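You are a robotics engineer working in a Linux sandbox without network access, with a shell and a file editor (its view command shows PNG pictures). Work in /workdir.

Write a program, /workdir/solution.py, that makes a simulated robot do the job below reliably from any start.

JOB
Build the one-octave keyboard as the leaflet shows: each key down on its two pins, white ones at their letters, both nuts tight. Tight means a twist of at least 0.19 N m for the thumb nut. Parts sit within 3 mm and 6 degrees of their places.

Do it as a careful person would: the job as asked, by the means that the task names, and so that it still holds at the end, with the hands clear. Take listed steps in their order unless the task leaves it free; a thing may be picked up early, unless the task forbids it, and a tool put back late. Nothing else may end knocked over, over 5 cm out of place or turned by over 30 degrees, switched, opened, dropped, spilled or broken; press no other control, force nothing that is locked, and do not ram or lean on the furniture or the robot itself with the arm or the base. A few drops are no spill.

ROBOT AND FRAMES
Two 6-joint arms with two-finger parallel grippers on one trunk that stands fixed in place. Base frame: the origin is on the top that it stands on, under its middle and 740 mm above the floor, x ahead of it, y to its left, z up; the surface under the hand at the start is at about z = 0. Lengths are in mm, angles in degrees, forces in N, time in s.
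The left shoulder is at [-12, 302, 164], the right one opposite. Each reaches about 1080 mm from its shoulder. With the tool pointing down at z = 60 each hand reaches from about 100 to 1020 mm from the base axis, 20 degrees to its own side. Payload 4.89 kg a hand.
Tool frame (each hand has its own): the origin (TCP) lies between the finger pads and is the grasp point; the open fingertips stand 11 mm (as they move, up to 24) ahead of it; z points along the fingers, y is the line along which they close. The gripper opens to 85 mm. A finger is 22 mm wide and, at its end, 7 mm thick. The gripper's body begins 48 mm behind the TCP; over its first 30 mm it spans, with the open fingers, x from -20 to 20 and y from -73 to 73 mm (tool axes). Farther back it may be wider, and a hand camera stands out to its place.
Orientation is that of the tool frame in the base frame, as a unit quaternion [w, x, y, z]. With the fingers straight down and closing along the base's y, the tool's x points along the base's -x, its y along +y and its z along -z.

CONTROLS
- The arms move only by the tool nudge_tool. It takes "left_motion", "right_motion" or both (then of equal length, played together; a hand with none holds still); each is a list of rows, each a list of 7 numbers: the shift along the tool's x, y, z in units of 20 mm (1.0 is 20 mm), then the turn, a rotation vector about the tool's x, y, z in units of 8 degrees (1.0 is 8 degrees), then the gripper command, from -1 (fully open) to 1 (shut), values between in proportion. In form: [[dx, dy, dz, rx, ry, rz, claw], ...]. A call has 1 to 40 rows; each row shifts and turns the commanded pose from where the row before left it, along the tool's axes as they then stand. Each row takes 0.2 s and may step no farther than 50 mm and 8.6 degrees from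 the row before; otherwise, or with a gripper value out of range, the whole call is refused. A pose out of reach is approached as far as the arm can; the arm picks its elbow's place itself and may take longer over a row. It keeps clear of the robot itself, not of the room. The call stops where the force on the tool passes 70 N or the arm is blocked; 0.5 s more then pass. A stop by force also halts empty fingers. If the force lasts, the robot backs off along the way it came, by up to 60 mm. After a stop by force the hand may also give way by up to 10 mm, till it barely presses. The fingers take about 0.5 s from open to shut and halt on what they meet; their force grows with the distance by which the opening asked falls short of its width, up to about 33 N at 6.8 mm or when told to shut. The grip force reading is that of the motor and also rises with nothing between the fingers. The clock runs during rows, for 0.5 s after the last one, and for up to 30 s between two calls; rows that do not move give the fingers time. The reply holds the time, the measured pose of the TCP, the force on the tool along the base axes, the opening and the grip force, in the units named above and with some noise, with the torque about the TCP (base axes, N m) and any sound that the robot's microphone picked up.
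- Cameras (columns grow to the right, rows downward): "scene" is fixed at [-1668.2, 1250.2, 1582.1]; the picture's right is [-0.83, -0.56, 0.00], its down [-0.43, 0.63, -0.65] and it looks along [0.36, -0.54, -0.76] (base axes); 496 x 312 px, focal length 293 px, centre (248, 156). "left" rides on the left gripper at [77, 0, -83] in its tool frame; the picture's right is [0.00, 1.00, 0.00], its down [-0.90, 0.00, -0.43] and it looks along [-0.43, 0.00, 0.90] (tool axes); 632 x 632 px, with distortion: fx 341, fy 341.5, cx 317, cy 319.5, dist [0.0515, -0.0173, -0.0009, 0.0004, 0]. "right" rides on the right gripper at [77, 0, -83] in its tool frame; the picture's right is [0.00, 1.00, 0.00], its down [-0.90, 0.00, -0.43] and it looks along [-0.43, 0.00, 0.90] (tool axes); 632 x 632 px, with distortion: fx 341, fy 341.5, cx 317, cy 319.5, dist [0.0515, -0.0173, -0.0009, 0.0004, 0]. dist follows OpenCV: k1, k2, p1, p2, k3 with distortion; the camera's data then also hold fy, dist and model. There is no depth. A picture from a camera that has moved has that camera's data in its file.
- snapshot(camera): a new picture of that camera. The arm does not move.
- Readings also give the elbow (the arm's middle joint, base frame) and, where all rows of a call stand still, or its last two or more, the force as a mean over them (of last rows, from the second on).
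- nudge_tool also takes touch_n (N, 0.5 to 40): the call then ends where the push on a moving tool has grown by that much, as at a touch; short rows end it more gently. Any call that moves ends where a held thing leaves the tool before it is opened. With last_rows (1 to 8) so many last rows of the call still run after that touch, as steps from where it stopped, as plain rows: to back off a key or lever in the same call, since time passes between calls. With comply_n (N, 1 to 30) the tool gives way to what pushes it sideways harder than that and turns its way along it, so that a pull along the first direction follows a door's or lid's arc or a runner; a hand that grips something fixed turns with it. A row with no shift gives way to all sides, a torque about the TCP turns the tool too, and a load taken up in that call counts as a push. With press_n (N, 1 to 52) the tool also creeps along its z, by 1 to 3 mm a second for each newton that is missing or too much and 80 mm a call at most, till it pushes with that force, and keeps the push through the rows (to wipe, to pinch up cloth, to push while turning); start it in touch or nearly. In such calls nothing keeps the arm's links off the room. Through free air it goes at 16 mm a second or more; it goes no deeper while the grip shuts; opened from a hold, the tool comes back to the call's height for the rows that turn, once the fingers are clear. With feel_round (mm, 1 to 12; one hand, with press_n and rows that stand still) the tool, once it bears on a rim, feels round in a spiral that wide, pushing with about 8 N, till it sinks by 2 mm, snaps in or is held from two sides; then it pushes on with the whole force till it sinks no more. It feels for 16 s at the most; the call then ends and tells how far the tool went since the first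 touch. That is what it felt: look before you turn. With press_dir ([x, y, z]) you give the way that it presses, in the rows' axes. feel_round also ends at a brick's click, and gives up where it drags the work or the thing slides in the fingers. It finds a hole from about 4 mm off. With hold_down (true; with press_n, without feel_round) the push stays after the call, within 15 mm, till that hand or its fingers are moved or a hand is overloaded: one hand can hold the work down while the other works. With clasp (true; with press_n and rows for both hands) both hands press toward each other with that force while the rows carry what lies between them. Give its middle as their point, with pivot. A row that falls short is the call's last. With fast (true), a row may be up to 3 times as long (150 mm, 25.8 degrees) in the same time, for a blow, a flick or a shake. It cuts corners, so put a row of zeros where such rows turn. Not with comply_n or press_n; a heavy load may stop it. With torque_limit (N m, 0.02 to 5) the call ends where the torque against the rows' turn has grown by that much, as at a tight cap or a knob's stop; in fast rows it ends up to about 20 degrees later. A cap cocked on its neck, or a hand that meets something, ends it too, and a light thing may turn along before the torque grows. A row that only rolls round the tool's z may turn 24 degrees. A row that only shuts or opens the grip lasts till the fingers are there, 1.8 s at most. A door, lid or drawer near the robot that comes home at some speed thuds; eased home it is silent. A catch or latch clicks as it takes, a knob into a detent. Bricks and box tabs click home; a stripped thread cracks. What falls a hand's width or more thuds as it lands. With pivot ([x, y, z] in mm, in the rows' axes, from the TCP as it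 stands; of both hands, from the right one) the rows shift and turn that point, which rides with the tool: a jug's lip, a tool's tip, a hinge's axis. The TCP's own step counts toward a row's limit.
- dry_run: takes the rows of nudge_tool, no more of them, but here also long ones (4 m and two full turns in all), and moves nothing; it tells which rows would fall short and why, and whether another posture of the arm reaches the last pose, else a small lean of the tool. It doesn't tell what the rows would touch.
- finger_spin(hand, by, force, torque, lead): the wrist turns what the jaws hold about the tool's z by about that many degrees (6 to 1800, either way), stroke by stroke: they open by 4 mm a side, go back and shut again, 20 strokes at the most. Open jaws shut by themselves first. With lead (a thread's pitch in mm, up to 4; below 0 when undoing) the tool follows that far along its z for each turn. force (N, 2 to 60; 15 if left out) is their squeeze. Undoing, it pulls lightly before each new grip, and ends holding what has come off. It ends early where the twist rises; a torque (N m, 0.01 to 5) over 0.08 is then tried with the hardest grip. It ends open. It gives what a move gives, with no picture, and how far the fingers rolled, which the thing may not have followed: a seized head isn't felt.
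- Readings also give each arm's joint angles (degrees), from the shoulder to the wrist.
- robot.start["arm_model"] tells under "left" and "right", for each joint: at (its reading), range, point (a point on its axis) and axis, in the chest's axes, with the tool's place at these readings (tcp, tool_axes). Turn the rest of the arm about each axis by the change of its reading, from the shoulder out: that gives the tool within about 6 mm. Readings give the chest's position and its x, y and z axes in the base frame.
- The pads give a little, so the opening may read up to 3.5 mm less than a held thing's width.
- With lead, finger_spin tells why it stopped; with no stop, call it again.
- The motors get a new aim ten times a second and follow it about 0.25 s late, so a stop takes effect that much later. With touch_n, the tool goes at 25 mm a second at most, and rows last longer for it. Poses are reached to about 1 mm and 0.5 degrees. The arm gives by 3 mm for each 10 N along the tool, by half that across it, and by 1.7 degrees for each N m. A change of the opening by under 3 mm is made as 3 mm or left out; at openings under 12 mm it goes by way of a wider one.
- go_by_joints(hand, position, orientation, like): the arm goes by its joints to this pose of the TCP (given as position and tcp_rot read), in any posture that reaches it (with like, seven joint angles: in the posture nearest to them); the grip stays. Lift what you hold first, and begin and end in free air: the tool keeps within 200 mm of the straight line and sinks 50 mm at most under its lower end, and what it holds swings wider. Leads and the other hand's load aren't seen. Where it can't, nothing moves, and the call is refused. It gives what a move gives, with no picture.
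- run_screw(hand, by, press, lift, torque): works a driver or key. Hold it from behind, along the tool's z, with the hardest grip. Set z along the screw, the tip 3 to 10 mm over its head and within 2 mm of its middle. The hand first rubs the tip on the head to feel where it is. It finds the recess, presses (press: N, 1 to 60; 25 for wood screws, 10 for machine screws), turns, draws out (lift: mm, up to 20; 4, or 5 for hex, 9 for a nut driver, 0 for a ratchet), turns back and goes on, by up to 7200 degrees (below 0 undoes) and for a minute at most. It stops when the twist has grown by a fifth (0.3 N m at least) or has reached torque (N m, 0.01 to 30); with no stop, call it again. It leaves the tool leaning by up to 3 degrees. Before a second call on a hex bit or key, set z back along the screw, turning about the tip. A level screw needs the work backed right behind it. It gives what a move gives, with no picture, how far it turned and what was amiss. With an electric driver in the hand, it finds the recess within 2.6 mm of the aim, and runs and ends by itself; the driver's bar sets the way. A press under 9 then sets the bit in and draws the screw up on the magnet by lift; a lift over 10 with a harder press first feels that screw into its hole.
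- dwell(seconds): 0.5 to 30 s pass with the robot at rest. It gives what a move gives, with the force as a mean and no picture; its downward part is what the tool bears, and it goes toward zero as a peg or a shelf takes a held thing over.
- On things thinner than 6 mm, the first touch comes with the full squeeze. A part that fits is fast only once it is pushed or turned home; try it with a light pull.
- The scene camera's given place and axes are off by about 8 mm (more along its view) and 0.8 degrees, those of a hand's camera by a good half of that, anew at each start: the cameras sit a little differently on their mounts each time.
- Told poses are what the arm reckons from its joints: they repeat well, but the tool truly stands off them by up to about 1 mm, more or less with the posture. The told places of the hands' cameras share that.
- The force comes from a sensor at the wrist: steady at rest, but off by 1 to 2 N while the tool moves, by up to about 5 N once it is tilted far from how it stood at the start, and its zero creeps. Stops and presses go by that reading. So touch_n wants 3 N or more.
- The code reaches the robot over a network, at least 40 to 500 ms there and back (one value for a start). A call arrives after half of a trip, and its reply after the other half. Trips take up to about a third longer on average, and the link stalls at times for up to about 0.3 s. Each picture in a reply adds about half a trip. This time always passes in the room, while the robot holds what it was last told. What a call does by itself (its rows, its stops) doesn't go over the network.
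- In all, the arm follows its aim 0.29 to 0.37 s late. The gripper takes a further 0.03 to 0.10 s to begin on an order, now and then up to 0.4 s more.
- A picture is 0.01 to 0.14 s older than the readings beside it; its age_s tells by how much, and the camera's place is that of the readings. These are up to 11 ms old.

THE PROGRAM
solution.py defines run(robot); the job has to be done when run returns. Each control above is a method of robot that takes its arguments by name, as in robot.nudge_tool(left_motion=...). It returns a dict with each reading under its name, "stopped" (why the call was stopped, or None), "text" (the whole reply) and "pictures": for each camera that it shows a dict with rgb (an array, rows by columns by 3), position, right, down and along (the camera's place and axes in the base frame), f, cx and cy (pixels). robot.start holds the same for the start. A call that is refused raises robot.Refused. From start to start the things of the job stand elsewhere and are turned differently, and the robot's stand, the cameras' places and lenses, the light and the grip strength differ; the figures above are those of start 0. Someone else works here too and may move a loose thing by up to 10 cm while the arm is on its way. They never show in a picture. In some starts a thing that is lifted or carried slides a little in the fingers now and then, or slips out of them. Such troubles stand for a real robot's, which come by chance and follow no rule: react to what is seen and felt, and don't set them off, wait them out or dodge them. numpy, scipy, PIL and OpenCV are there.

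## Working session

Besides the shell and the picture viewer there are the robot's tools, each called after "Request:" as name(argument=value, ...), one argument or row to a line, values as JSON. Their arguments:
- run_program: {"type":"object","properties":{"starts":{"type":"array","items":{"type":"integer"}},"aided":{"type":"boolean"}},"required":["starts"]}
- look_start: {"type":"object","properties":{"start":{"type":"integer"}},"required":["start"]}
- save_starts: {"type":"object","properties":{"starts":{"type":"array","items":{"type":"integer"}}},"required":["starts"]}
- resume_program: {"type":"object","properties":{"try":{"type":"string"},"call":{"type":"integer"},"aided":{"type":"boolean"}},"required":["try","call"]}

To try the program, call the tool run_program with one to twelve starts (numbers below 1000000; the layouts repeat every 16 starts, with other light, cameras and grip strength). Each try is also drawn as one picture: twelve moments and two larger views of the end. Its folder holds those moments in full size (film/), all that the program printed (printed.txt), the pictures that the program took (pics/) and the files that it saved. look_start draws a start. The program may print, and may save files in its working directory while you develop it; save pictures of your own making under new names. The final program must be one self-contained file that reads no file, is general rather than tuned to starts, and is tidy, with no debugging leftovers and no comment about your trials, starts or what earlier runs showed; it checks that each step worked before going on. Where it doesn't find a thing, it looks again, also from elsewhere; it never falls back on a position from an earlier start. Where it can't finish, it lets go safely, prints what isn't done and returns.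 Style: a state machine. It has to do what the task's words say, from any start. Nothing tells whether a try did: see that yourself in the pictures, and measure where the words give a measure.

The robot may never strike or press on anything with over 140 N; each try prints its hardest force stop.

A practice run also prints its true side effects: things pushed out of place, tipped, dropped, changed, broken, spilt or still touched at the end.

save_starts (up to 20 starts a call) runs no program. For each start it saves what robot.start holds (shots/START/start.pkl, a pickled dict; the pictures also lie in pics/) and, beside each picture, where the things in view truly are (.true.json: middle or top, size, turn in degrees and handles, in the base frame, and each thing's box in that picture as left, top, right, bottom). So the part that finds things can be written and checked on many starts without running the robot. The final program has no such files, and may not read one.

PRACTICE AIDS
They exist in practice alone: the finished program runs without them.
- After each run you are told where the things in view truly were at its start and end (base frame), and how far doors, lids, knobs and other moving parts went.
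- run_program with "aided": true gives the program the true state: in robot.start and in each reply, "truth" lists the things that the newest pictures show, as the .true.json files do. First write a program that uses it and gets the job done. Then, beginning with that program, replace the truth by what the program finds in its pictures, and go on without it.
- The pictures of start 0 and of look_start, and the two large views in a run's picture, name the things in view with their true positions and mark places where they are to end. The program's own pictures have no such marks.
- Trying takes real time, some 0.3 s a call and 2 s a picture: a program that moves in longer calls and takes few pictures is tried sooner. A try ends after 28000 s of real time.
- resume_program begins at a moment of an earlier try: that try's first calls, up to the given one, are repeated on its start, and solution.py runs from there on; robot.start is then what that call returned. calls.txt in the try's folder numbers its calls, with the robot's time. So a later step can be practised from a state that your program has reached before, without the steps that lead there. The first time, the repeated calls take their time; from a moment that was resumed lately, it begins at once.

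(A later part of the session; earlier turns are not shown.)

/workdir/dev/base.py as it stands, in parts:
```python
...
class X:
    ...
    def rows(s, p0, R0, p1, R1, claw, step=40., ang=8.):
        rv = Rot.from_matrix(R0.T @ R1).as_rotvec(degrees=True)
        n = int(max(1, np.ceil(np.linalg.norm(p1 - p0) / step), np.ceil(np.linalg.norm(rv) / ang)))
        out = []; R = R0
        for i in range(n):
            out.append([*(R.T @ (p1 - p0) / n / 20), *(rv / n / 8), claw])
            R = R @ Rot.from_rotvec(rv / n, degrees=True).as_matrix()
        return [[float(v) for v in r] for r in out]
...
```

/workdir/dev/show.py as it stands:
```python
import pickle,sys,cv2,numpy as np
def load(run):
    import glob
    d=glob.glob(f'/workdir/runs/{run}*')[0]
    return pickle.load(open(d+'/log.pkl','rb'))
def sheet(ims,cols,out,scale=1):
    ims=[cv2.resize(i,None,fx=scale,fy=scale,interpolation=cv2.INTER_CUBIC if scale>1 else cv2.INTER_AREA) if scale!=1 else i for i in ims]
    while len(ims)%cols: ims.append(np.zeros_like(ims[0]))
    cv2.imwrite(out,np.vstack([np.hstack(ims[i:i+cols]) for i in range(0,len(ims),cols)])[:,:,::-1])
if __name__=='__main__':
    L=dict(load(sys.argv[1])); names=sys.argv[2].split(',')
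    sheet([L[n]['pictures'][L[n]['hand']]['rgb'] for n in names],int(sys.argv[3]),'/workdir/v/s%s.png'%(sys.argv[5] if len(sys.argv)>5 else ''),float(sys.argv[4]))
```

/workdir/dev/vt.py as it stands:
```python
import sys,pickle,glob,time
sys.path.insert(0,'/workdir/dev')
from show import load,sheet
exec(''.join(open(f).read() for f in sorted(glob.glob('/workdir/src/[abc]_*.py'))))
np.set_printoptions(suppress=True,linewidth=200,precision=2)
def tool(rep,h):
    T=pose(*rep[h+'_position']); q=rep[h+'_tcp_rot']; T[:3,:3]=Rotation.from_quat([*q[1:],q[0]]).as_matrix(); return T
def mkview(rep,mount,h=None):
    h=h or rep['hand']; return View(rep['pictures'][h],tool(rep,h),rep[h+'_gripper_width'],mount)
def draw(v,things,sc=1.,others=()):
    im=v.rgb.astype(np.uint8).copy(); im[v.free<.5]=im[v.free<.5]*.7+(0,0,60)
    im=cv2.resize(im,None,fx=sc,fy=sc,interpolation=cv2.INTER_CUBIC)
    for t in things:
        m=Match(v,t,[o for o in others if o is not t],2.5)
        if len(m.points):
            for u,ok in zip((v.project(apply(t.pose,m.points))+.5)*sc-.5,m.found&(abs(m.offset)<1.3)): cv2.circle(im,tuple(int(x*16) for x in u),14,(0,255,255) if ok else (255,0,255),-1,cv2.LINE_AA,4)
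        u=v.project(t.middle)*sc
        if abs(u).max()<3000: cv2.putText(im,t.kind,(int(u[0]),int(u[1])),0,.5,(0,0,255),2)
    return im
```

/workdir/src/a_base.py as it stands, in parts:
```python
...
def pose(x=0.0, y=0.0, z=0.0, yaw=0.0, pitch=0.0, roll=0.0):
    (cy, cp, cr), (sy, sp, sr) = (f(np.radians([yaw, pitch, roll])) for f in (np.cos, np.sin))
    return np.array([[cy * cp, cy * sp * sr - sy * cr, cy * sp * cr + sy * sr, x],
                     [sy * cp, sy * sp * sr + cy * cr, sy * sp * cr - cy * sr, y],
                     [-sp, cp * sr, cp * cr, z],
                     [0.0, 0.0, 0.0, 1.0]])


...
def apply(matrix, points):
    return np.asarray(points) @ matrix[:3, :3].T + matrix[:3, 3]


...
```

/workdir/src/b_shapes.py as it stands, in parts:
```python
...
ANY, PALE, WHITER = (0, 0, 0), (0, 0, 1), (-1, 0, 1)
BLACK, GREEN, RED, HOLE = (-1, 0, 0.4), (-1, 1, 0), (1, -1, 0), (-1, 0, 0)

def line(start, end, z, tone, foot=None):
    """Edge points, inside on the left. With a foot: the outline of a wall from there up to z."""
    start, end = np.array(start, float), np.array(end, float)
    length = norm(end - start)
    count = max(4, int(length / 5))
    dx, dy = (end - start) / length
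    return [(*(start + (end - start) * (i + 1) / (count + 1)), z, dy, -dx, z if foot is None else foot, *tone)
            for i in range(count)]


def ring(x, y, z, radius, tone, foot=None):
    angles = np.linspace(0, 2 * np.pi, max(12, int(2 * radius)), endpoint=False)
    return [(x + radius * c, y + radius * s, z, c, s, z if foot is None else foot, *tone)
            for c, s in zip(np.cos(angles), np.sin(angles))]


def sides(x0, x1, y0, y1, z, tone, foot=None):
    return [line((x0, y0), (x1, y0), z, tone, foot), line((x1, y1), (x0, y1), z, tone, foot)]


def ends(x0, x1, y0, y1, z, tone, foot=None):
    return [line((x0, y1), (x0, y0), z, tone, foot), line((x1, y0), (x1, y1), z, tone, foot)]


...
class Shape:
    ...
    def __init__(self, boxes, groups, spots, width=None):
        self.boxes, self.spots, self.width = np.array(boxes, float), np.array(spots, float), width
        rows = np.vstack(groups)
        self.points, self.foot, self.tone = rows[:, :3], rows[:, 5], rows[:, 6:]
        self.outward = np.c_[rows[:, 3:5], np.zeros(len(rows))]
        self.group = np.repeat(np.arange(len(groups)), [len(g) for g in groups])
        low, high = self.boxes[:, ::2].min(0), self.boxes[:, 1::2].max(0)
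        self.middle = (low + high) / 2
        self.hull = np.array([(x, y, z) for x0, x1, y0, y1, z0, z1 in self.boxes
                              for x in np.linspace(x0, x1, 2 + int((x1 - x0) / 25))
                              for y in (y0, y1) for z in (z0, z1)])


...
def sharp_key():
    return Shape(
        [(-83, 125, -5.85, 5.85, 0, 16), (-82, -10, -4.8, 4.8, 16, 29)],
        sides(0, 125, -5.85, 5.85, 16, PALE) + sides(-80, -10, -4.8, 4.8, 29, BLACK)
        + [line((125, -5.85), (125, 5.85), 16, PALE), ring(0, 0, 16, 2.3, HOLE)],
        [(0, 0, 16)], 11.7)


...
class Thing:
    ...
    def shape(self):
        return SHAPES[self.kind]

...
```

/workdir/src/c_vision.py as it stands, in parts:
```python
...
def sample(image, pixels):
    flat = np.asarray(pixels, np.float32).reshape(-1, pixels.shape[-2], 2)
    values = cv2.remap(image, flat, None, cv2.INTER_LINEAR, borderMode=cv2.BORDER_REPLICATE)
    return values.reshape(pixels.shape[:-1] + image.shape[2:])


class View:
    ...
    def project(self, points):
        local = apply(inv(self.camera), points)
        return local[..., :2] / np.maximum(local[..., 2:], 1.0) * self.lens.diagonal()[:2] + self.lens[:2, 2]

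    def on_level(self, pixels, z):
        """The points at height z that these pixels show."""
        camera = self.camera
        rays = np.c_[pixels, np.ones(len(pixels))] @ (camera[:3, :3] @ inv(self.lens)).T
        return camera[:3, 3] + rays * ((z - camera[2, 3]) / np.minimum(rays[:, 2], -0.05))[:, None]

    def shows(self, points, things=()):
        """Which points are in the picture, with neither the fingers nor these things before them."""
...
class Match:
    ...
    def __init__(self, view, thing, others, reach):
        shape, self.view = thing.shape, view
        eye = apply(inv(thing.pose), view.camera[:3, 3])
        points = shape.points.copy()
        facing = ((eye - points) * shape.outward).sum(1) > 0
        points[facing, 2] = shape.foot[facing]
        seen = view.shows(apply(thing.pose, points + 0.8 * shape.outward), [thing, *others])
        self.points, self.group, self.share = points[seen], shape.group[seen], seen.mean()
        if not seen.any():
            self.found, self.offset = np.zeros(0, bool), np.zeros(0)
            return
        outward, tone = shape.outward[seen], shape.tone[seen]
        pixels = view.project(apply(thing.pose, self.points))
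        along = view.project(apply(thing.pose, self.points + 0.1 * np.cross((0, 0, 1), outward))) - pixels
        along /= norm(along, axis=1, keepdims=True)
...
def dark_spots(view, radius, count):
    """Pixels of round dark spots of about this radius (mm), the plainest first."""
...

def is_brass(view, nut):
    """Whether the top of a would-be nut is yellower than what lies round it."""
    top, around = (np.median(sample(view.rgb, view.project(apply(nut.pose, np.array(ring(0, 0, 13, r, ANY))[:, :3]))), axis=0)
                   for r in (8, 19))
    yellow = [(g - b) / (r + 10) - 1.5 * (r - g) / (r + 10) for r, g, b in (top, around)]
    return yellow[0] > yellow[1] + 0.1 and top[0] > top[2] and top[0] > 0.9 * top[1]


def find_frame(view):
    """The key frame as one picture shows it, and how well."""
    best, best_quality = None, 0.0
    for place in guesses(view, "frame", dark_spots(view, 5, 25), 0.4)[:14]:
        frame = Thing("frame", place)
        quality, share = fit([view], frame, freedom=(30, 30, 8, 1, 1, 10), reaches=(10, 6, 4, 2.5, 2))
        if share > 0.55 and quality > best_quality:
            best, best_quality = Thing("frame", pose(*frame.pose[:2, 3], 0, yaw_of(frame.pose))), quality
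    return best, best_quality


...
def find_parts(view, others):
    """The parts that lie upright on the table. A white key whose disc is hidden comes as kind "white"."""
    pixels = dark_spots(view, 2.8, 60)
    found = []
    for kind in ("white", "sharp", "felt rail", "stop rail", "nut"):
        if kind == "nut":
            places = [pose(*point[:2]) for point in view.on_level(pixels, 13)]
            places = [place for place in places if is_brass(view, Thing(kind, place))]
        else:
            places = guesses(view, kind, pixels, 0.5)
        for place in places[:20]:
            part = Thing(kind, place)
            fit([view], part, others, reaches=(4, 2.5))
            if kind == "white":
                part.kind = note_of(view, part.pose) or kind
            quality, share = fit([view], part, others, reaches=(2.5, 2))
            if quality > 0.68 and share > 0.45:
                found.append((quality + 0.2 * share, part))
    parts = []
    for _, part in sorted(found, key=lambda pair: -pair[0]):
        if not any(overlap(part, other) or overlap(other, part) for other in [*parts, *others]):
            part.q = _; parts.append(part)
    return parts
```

```bash
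cd /workdir/dev; cat > t3.py <<'E'
from vt import *
ims=[]
for s in (0,1,2,3,5,6,7,9):
    L=dict(load(f'006_start{s}')); mount,F=pickle.load(open(f'cal{s}.pk','rb')); F=Thing('frame',F)
    for n in ('R0','R2','K0','K1','L0','L1','L2'):
        v=mkview(L[n],mount if n[0]!='L' else np.eye(4))
        for pt in v.on_level(dark_spots(v,2.8,60),13):
            t=Thing('nut',pose(*pt[:2]))
            if not is_brass(v,t): continue
            q,sh=fit([v],t,[F],reaches=(4,2.5,2))
            if q>.7 and sh>.45:
                c=[np.median(sample(v.rgb,v.project(apply(t.pose,np.array(ring(0,0,13,r,ANY))[:,:3]))),axis=0) for r in (8,19)]
                print(s,n,t.pose[:2,3].round(),round(q,2),round(sh,2),c[0].round(),c[1].round(),np.log((c[0]+10)/(c[1]+10)))
                u=v.project(t.middle); ims.append(cv2.resize(cv2.getRectSubPix(v.rgb.astype(np.uint8),(50,50),tuple(map(float,u))),None,fx=3,fy=3,interpolation=cv2.INTER_CUBIC))
sheet(ims,12,'../v/s1.png')
E
python3 t3.py
```

```text
0 R0 [590. -21.] 0.73 1.0 [126. 113.  84.] [124.  84.  65.] [0.02 0.27 0.23]
0 R2 [190.  86.] 1.0 1.0 [157. 135.  42.] [150. 130.  96.] [ 0.05  0.04 -0.71]
0 L0 [214. 218.] 1.0 1.0 [194. 157.  46.] [167. 133.  94.] [ 0.14  0.15 -0.62]
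0 L0 [202.  87.] 1.0 1.0 [238. 212. 128.] [175. 147. 113.] [0.29 0.35 0.11]
0 L1 [212. 219.] 1.0 1.0 [227. 193.  79.] [144. 114.  81.] [ 0.43  0.5  -0.02]
0 L1 [200.  88.] 1.0 1.0 [240. 208. 104.] [134. 105.  74.] [0.55 0.64 0.31]
0 L1 [ 201. -237.] 0.76 0.81 [212. 206. 181.] [130.  97.  56.] [0.46 0.7  1.06]
0 L1 [621. -78.] 0.76 1.0 [124. 106.  71.] [99. 65. 50.] [0.2  0.44 0.29]
0 L1 [615. -90.] 0.71 1.0 [126. 109.  80.] [97. 46. 36.] [0.24 0.76 0.69]
0 L2 [214. 222.] 1.0 1.0 [241. 215. 134.] [183. 153. 119.] [0.26 0.32 0.11]
0 L2 [203.  92.] 1.0 1.0 [178. 139.  36.] [169. 137. 100.] [ 0.05  0.02 -0.88]
0 L2 [ 595. -108.] 0.8 1.0 [116. 103.  76.] [107.  66.  46.] [0.08 0.39 0.44]
1 R0 [ 571. -249.] 0.75 1.0 [125. 123. 116.] [123. 111.  92.] [0.01 0.1  0.21]
1 R0 [ 579. -224.] 0.74 1.0 [147. 138. 126.] [132.  98.  83.] [0.1  0.32 0.38]
1 R2 [  39. -157.] 1.0 1.0 [235. 226. 171.] [185. 164. 143.] [0.23 0.31 0.17]
1 R2 [ 109. -159.] 1.0 1.0 [249. 248. 219.] [184. 165. 145.] [0.29 0.39 0.39]
1 R2 [ 599. -303.] 0.72 1.0 [127. 109.  89.] [108.  56.  48.] [0.15 0.58 0.54]
1 R2 [ 605. -288.] 0.82 1.0 [143. 122. 101.] [119.  68.  61.] [0.17 0.52 0.44]
1 R2 [ 600. -297.] 0.73 1.0 [124. 116.  95.] [115.  82.  67.] [0.07 0.32 0.3 ]
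1 R2 [ 607. -278.] 0.74 1.0 [135. 121. 101.] [107.  66.  55.] [0.22 0.55 0.53]
1 R2 [ 611. -268.] 0.71 1.0 [115. 105.  86.] [131. 110.  97.] [-0.12 -0.05 -0.11]
1 K0 [ 542. -400.] 0.73 1.0 [126. 122. 112.] [117. 108. 100.] [0.07 0.11 0.11]
1 K1 [ 566. -285.] 0.76 1.0 [147. 147. 138.] [115. 111. 104.] [0.23 0.25 0.25]
1 L0 [ 580. -320.] 0.75 1.0 [87. 73. 58.] [86. 58. 45.] [0.01 0.2  0.21]
1 L1 [ 104. -164.] 0.97 1.0 [92. 67. 12.] [115.  89.  61.] [-0.2  -0.25 -1.15]
1 L1 [  32. -162.] 0.94 1.0 [92. 66. 11.] [96. 74. 47.] [-0.05 -0.1  -1.  ]
2 R2 [  89. -240.] 1.0 1.0 [203. 161.  43.] [188. 154. 111.] [ 0.08  0.05 -0.83]
2 R2 [ 61. -89.] 1.0 1.0 [255. 254. 199.] [234. 201. 162.] [0.08 0.22 0.2 ]
2 L1 [ 60. -79.] 1.0 1.0 [181. 150.  42.] [175. 150. 114.] [ 0.04  0.   -0.87]
3 R2 [146.  84.] 1.0 1.0 [245. 227. 152.] [229. 205. 168.] [ 0.07  0.1  -0.1 ]
3 R2 [  50. -128.] 1.0 1.0 [241. 224. 152.] [209. 185. 150.] [0.13 0.18 0.01]
3 R2 [ 608. -191.] 0.76 1.0 [155. 142. 107.] [137. 102.  80.] [0.12 0.31 0.27]
3 K1 [ 598. -237.] 0.77 0.92 [177. 159. 118.] [151. 106.  90.] [0.15 0.38 0.25]
3 K1 [ 564. -218.] 0.75 1.0 [187. 178. 161.] [121. 101.  87.] [0.4  0.53 0.57]
3 L1 [  51. -121.] 0.94 1.0 [134. 101.  20.] [162. 128.  87.] [-0.18 -0.22 -1.18]
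3 L1 [144.  84.] 1.0 1.0 [243. 242. 219.] [170. 143. 108.] [0.34 0.5  0.67]
5 K0 [ 624. -206.] 0.75 0.76 [216. 212. 195.] [194. 184. 167.] [0.1  0.13 0.15]
5 K1 [ 572. -199.] 0.75 1.0 [135. 125. 101.] [152.  96.  72.] [-0.12  0.23  0.3 ]
5 K1 [ 578. -182.] 0.73 1.0 [194. 172. 125.] [152. 101.  83.] [0.23 0.49 0.38]
5 L0 [ 572. -164.] 0.78 0.78 [153. 132.  92.] [130.  99.  79.] [0.15 0.26 0.14]
5 L1 [107. -84.] 1.0 1.0 [175. 144.  38.] [167. 140. 101.] [ 0.04  0.02 -0.83]
5 L1 [103.  13.] 1.0 1.0 [239. 232. 198.] [177. 153. 120.] [0.29 0.39 0.47]
6 R0 [566. -24.] 0.74 1.0 [174. 166. 147.] [130. 108.  87.] [0.27 0.4  0.48]
6 R0 [576.  -8.] 0.76 1.0 [135. 121.  97.] [138.  99.  77.] [-0.02  0.18  0.2 ]
6 R2 [141.   1.] 1.0 1.0 [253. 241. 197.] [214. 183. 140.] [0.16 0.26 0.32]
6 K1 [580. -95.] 0.72 0.51 [75. 68. 51.] [92. 48. 36.] [-0.19  0.3   0.27]
6 L1 [138.   4.] 1.0 1.0 [255. 232. 183.] [161. 117.  76.] [0.44 0.65 0.8 ]
6 L1 [ 74. 126.] 1.0 1.0 [219. 168.  46.] [148. 109.  73.] [ 0.37  0.4  -0.38]
6 L1 [601. -67.] 0.81 1.0 [125.  96.  64.] [98. 52. 38.] [0.23 0.54 0.45]
6 L2 [ 573. -105.] 0.7 1.0 [94. 69. 51.] [92. 40. 25.] [0.02 0.46 0.56]
7 R0 [ 588. -323.] 0.79 1.0 [130. 115.  94.] [129.  83.  63.] [0.01 0.3  0.35]
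7 R0 [ 575. -349.] 0.82 1.0 [139. 133. 117.] [128. 107.  87.] [0.08 0.19 0.27]
7 R2 [ 102. -204.] 1.0 1.0 [197. 169.  66.] [143. 120.  92.] [ 0.3   0.32 -0.29]
7 R2 [ 127. -102.] 1.0 1.0 [234. 237. 222.] [187. 167. 141.] [0.21 0.33 0.43]
7 R2 [ 611. -400.] 0.77 0.76 [125. 111.  83.] [93. 53. 42.] [0.27 0.65 0.59]
7 K1 [ 571. -386.] 0.7 1.0 [156. 149. 137.] [111.  90.  75.] [0.32 0.46 0.55]
7 L1 [  99. -202.] 0.91 0.73 [154. 121.  29.] [161. 124.  79.] [-0.04 -0.02 -0.83]
7 L1 [ 124. -102.] 1.0 1.0 [254. 253. 149.] [232. 203. 162.] [ 0.09  0.21 -0.08]
9 R0 [ 574. -503.] 0.71 1.0 [178. 175. 153.] [134. 120.  89.] [0.26 0.35 0.5 ]
9 R0 [ 915. -576.] 0.78 1.0 [109.  95.  76.] [133. 101.  82.] [-0.18 -0.06 -0.07]
9 R0 [ 570. -517.] 0.78 1.0 [175. 173. 153.] [133. 111.  89.] [0.26 0.41 0.49]
9 R2 [ 125. -310.] 1.0 1.0 [204. 190. 114.] [133. 112.  82.] [0.41 0.49 0.3 ]
9 R2 [ 107. -191.] 1.0 1.0 [199. 182. 102.] [152. 134. 104.] [ 0.25  0.29 -0.02]
9 K0 [ 571. -524.] 0.74 0.89 [156. 150. 128.] [90. 63. 47.] [0.51 0.79 0.88]
9 K1 [ 580. -439.] 0.71 0.95 [147. 138. 118.] [147. 123. 108.] [-0.    0.1   0.08]
9 L1 [  94. -199.] 0.96 0.76 [175. 136.  36.] [142.  99.  56.] [ 0.19  0.29 -0.36]
```

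View /workdir/v/s1.png

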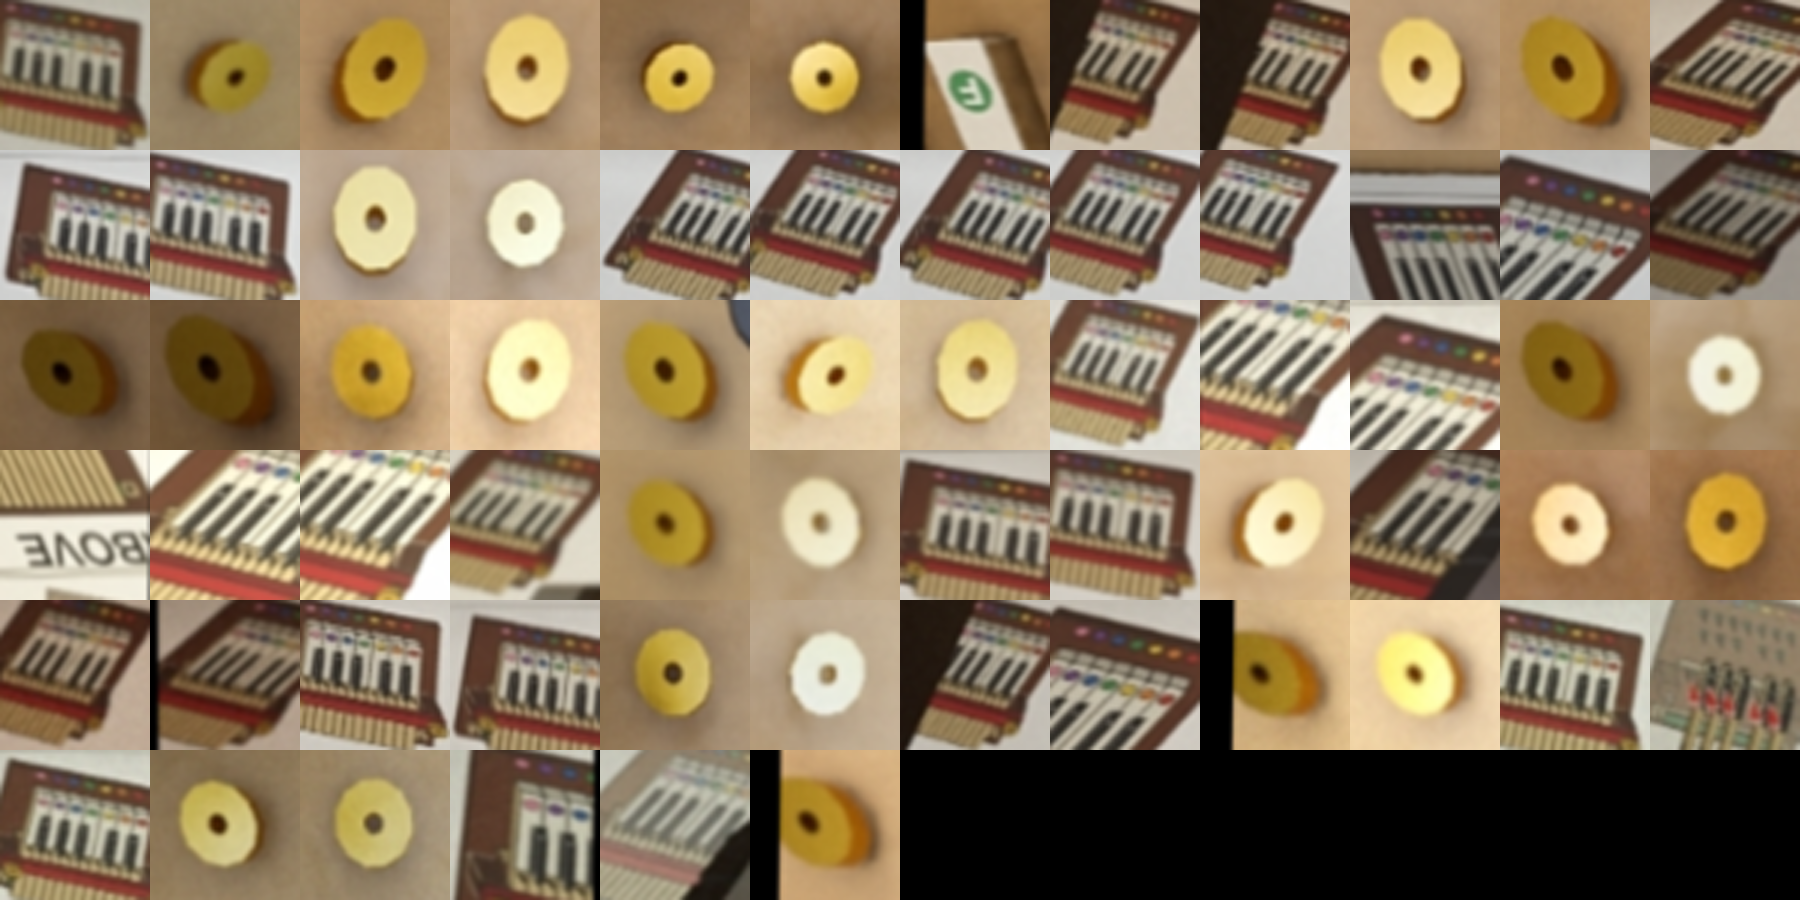

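```bash
cd /workdir/src; python3 - <<'E'
s=open('b_shapes.py').read()
s=s.replace('''def line(start, end, z, tone, foot=None):
    """Edge points, inside on the left. With a foot: the outline of a wall from there up to z."""''','''def line(start, end, z, tone, foot=None, flare=0.0):
    """Edge points, inside on the left. With a foot: the outline of a wall from z down to there."""''')
s=s.replace("z, dy, -dx, z if foot is None else foot, *tone)","z, dy, -dx, z if foot is None else foot, flare, *tone)")
s=s.replace("z, c, s, z if foot is None else foot, *tone)","z, c, s, z if foot is None else foot, 0.0, *tone)")
s=s.replace('''def sides(x0, x1, y0, y1, z, tone, foot=None):
    return [line((x0, y0), (x1, y0), z, tone, foot), line((x1, y1), (x0, y1), z, tone, foot)]


def ends(x0, x1, y0, y1, z, tone, foot=None):
    return [line((x0, y1), (x0, y0), z, tone, foot), line((x1, y0), (x1, y1), z, tone, foot)]
''','''def sides(x0, x1, y0, y1, *look):
    return [line((x0, y0), (x1, y0), *look), line((x1, y1), (x0, y1), *look)]


def ends(x0, x1, y0, y1, *look):
    return [line((x0, y1), (x0, y0), *look), line((x1, y0), (x1, y1), *look)]
''')
s=s.replace('''        self.points, self.foot, self.tone = rows[:, :3], rows[:, 5], rows[:, 6:]
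        self.outward = np.c_[rows[:, 3:5], np.zeros(len(rows))]
''','''        self.points, self.tone = rows[:, :3], rows[:, 7:]
        self.outward = np.c_[rows[:, 3:5], np.zeros(len(rows))]
        self.feet = np.c_[rows[:, :2] + rows[:, 3:5] * rows[:, 6:7], rows[:, 5]]
''')
s=s.replace("sides(-80, -10, -4.8, 4.8, 29, BLACK)","sides(-80, -10, -4.8, 4.8, 29, BLACK, 16, 1.0)")
open('b_shapes.py','w').write(s)
s=open('c_vision.py').read()
s=s.replace('''        points = shape.points.copy()
        facing = ((eye - points) * shape.outward).sum(1) > 0
        points[facing, 2] = shape.foot[facing]
''','''        top, foot = (((p - eye) * shape.outward).sum(1) / (eye[2] - p[:, 2]) for p in (shape.points, shape.feet))
        points = np.where((foot > top)[:, None], shape.feet, shape.points)
''')
a=s.index('def is_brass'); b=s.index('def find_frame')
s=s[:a]+'''def has_colours(view, part):
    """Whether the faces inside a part's edges look as they should."""
    def colours(rows):
        points = apply(part.pose, np.array(rows)[:, :3])
        seen = view.shows(points)
        return sample(view.log, view.project(points))[seen] if seen.sum() > 2 else np.full((1, 3), np.nan)

    if part.kind == "nut":
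        top, around = (colours(ring(0, 0, 13, radius, ANY)) for radius in (8, 19))
        return top[:, 0].std() < 0.12 and norm(np.median(top, 0) - np.median(around, 0)) > 0.1
    if part.kind.endswith("rail"):
        tone = GREEN if part.kind == "felt rail" else RED
        return np.median(colours(line((-80, 0), (80, 0), 14, ANY)) @ tone) > (0.1 if tone == GREEN else 0.4)
    front = np.median(colours(line((-75, 0), (-15, 0), 29 if part.kind == "sharp" else 18, ANY)), 0)
    tail = np.median(colours(line((5, 0), (120, 0), 16, ANY)), 0)
    return front[0] < tail[0] - 0.15 and front[2] < tail[2] + 0.1 if part.kind == "sharp" else front[2] > tail[2] + 0.03


'''+s[b:]
s=s.replace("if is_brass(view, Thing(kind, place))]","if has_colours(view, Thing(kind, place))]")
s=s.replace("if quality > 0.68 and share > 0.45:",'if quality > (0.85 if kind == "nut" else 0.7) and share > 0.45 and has_colours(view, part):')
open('c_vision.py','w').write(s)
E
cd ../dev; python3 t2.py | grep -v 'xxx' | cut -c1-220
```

```text
0 R0 white:1.20/4 white:1.20/1 B:1.20/1 E:1.20/1 C:1.19/1 F:1.19/1 A:1.18/1 MISS [] 1.2
0 R1 white:1.20/1 E:1.20/1 B:1.20/1 C:1.19/1 F:1.19/1 A:1.18/1 MISS [] 1.2
0 R2 C:1.20/2 white:1.20/2 F:1.20/1 A:1.20/1 nut:1.20/1 sharp:0.99/10 sharp:0.99/10 sharp:0.97/10 sharp:0.94/10 MISS ['B'] 1.0
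0 K0 white:1.20/5 white:1.20/4 white:1.18/6 white:1.17/6 white:1.16/1 A:1.13/0 MISS [] 1.1
0 K1 sharp:1.19/1 sharp:1.18/1 sharp:1.14/1 sharp:1.12/1 felt :1.10/1 sharp:1.04/1 MISS [] 1.4
0 L0 sharp:1.20/11 nut:1.20/12 nut:1.20/12 white:1.09/16 felt :1.04/11 white:1.02/16!!sharp white:1.00/16!!sharp MISS ['sharp', 'sharp'] 1.6
0 L1 stop :1.20/10 nut:1.20/10 nut:1.20/10 white:1.16/16 felt :1.11/9 F:1.11/11 sharp:1.02/3 sharp:1.01/3 sharp:1.01/3 sharp:0.99/3 MISS ['sharp'] 1.2
0 L2 nut:1.20/13 nut:1.20/15 sharp:1.19/12 sharp:1.15/12 sharp:1.09/12 sharp:1.06/11 white:1.02/17!!sharp stop :1.01/10 felt :0.98/11 MISS [] 1.1
1 R0 G:1.20/2 F:1.19/1 white:1.19/2 C:1.18/1 B:1.17/1 E:1.13/1 MISS [] 0.9
1 R1 sharp:1.20/1 sharp:1.20/1 sharp:1.20/1 F:1.19/2 sharp:1.15/2 MISS ['C'] 1.0
1 R2 sharp:1.20/2 sharp:1.20/2 felt :1.20/1 nut:1.20/2 nut:1.20/1 C:1.19/2 sharp:1.19/2 F:1.18/2 MISS ['sharp', 'stop rail'] 0.8
1 K0 white:1.19/4 white:1.19/5 white:1.19/5 white:1.17/5 G:1.16/2 MISS [] 1.1
1 K1 sharp:1.20/1 sharp:1.20/2 felt :1.10/1 MISS [] 0.9
1 L0 sharp:1.20/5 sharp:1.20/5 stop :1.16/4 felt :1.16/4 sharp:1.14/6 sharp:1.08/4 MISS [] 0.9
1 L1 sharp:1.20/6 sharp:1.20/5 sharp:1.20/4 felt :1.20/4 stop :1.20/3 nut:1.17/7 nut:1.14/7 sharp:1.12/4 MISS ['sharp'] 0.9
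1 L2 sharp:1.20/6 stop :1.16/4 felt :1.16/5 MISS [] 0.9
2 R0 B:1.20/2 white:1.20/4 F:1.19/2 A:1.19/2 E:1.19/2 white:1.17/3 MISS [] 1.3
2 R1 white:1.20/5 sharp:1.20/2 sharp:1.20/1 sharp:1.19/2 white:1.19/3 F:1.19/2 sharp:1.19/2 sharp:1.17/1 MISS [] 1.1
2 R2 C:1.20/2 felt :1.20/1 nut:1.20/2 nut:1.20/2 sharp:1.19/2 white:1.17/3 sharp:1.13/2 sharp:0.99/8 MISS ['F', 'sharp', 'sharp', 'stop rail'] 0.9
2 K0 white:1.20/5 white:1.18/6 white:1.18/3 white:1.17/5 white:1.16/4 MISS [] 0.6
2 K1 sharp:1.20/1 felt :1.08/2 white:1.03/26!!sharp MISS ['sharp'] 0.9
2 L0 sharp:1.20/6 stop :1.18/7 sharp:1.16/7 sharp:1.14/8 sharp:1.11/6 felt :1.09/5 white:0.96/28!!sharp MISS [] 1.0
2 L1 felt :1.20/5 stop :1.20/6 nut:1.20/9 sharp:1.19/8 sharp:1.17/7 sharp:1.02/9 sharp:0.96/10 MISS ['sharp'] 1.0
2 L2 sharp:1.17/10 sharp:1.12/10 felt :0.93/9 MISS ['stop rail'] 0.8
3 R0 white:1.20/2 G:1.20/0 C:1.20/1 white:1.20/5 E:1.20/2 A:1.20/2 F:1.19/1 MISS [] 1.1
3 R1 sharp:1.20/2 sharp:1.20/2 F:1.19/1 sharp:1.17/2 sharp:1.01/29!!C MISS ['E', 'A', 'B'] 1.1
3 R2 E:1.20/2 nut:1.20/2 nut:1.20/2 A:1.19/1 sharp:1.19/2 sharp:1.19/2 F:1.18/1 C:1.16/2 felt :1.11/1 sharp:1.06/8 sharp:1.05/8 MISS [] 1.1
3 K0 white:1.20/2 white:1.19/4 white:1.18/5 white:1.18/3 white:1.18/4 white:1.17/2 MISS [] 1.3
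3 K1 sharp:1.19/2 felt :1.09/1 white:1.04/25!!sharp white:0.99/25!!sharp white:0.95/13!!sharp MISS ['sharp', 'stop rail'] 1.3
3 L0 felt :1.15/3 sharp:1.05/2 stop :1.01/5 sharp:0.99/2 white:0.93/27!!sharp MISS ['sharp', 'sharp'] 1.4
3 L1 nut:1.20/0 nut:1.14/7 sharp:1.10/8 sharp:1.10/8 sharp:1.08/5 sharp:1.03/12 felt :0.96/3 stop :0.93/5 MISS ['sharp'] 0.9
3 L2 sharp:1.08/8 sharp:1.07/5 sharp:1.05/7 sharp:1.01/6 felt :0.99/4 stop :0.97/1 MISS [] 1.0
5 R0 E:1.20/1 G:1.20/1 F:1.20/1 B:1.20/1 C:1.20/1 A:1.20/1 D:1.19/1 MISS [] 1.0
5 R1 F:1.20/0 A:1.20/0 C:1.20/0 E:1.20/0 sharp:1.20/2 white:1.20/5 sharp:1.19/1 MISS ['sharp'] 1.0
5 R2 E:1.20/1 sharp:1.20/2 nut:1.20/97!!nut nut:1.20/1 white:1.18/6 felt :1.18/2 sharp:1.17/2 sharp:1.16/2 sharp:1.00/7 MISS ['sharp', 'F', 'A'] 1.3
5 K0 white:1.20/1 white:1.20/4 A:1.19/1 white:1.18/6 E:1.18/1 C:1.13/1 white:1.12/1 MISS [] 1.5
5 K1 felt :1.18/1 sharp:1.17/1 sharp:1.17/1 white:1.15/26!!sharp white:1.00/26!!sharp MISS [] 1.1
5 L0 sharp:1.20/4 sharp:1.19/5 sharp:1.18/4 felt :0.97/4 MISS ['sharp', 'sharp'] 0.9
5 L1 sharp:1.20/4 felt :1.20/3 nut:1.20/5 nut:1.20/97!!nut stop :1.19/5 sharp:1.18/2 sharp:1.03/5 MISS ['sharp', 'sharp'] 1.0
5 L2 sharp:1.17/4 sharp:1.13/4 sharp:1.13/5 sharp:1.04/5 felt :0.91/5 MISS [] 0.8
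6 R0 B:1.20/1 G:1.20/2 E:1.20/1 white:1.20/5 D:1.19/1 A:1.19/1 white:1.19/6 MISS [] 1.2
6 R1 E:1.20/1 B:1.20/2 G:1.20/2 white:1.20/5 D:1.19/1 A:1.19/1 white:1.19/6 MISS [] 0.9
6 R2 A:1.20/3 E:1.20/2 white:1.20/5 F:1.20/2 nut:1.20/3 D:1.20/2 sharp:1.17/2 B:1.13/3 MISS ['C'] 0.9
6 K0 white:1.20/5 white:1.20/3 white:1.18/5 white:1.18/2 white:1.12/1 MISS [] 1.0
6 K1 sharp:1.18/1 sharp:1.11/1 MISS ['sharp'] 0.9
6 L0 white:1.19/8 sharp:1.19/2 sharp:1.18/2 white:1.18/8 sharp:1.17/1 sharp:1.15/3 MISS ['sharp'] 0.9
6 L1 F:1.20/3 sharp:1.20/1 sharp:1.20/1 felt :1.20/3 nut:1.20/1 nut:1.20/139!!nut white:1.20/7 sharp:1.18/2 sharp:1.05/6 MISS ['sharp', 'stop rail'] 1.0
6 L2 sharp:1.20/2 sharp:1.15/2 stop :1.15/3 felt :1.13/2 sharp:1.08/2 white:0.99/27!!sharp white:0.96/16!!sharp MISS [] 1.1
7 R0 G:1.20/0 white:1.20/5 D:1.19/1 F:1.19/1 A:1.18/1 E:1.13/1 MISS [] 1.4
7 R1 sharp:1.20/1 sharp:1.20/1 sharp:1.20/1 sharp:1.20/1 felt :1.20/1 white:1.20/5 sharp:1.19/1 MISS [] 1.1
7 R2 sharp:1.20/1 sharp:1.20/1 sharp:1.20/1 nut:1.20/1 nut:1.20/0 sharp:1.19/1 white:1.15/5 felt :1.11/0 sharp:1.00/5 MISS ['stop rail'] 1.1
7 K0 white:1.19/2 white:1.18/5 white:1.18/5 white:1.18/1 G:1.15/0 MISS [] 1.4
7 K1 sharp:1.19/0 felt :1.18/1 sharp:1.17/0 sharp:1.17/0 sharp:1.16/1 MISS ['sharp'] 1.1
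7 L0 sharp:1.06/4 sharp:1.04/5 sharp:1.04/4 sharp:1.01/4 sharp:0.99/4 felt :0.94/6 MISS [] 1.0
7 L1 nut:1.20/3 nut:1.06/4 felt :0.97/6 MISS ['sharp', 'sharp', 'sharp', 'sharp', 'stop rail'] 0.9
7 L2 felt :0.91/4 MISS [] 0.6
9 R0 G:1.20/1 D:1.20/1 A:1.20/2 white:1.20/3 white:1.17/3 MISS [] 1.0
9 R1 sharp:1.20/1 sharp:1.20/2 sharp:1.20/1 felt :1.20/1 stop :1.20/1 sharp:1.19/2 sharp:1.17/2 MISS [] 0.9
9 R2 sharp:1.20/2 sharp:1.20/1 sharp:1.20/1 sharp:1.20/1 stop :1.20/0 nut:1.20/1 nut:1.20/119!!nut felt :1.18/1 sharp:0.98/6 MISS [] 1.0
9 K0 white:1.20/3 G:1.18/1 white:1.13/2 MISS [] 0.9
9 K1 sharp:1.17/1 sharp:1.17/2 sharp:1.17/1 felt :1.14/2 MISS ['stop rail'] 0.9
9 L0 sharp:1.07/12 sharp:1.05/14 sharp:1.05/15 stop :1.01/10 felt :0.95/14 MISS [] 0.9
9 L1 stop :1.20/10 sharp:1.20/11 nut:1.11/114!!nut sharp:1.10/12 felt :1.08/12 sharp:0.95/12 MISS [] 0.8
9 L2  MISS ['stop rail'] 0.6
```

```bash
cd /workdir/dev; python3 t2.py 3K1 5K1 3R1 0L0 7L1 6L2 >/dev/null
```

```text
(no output)
```

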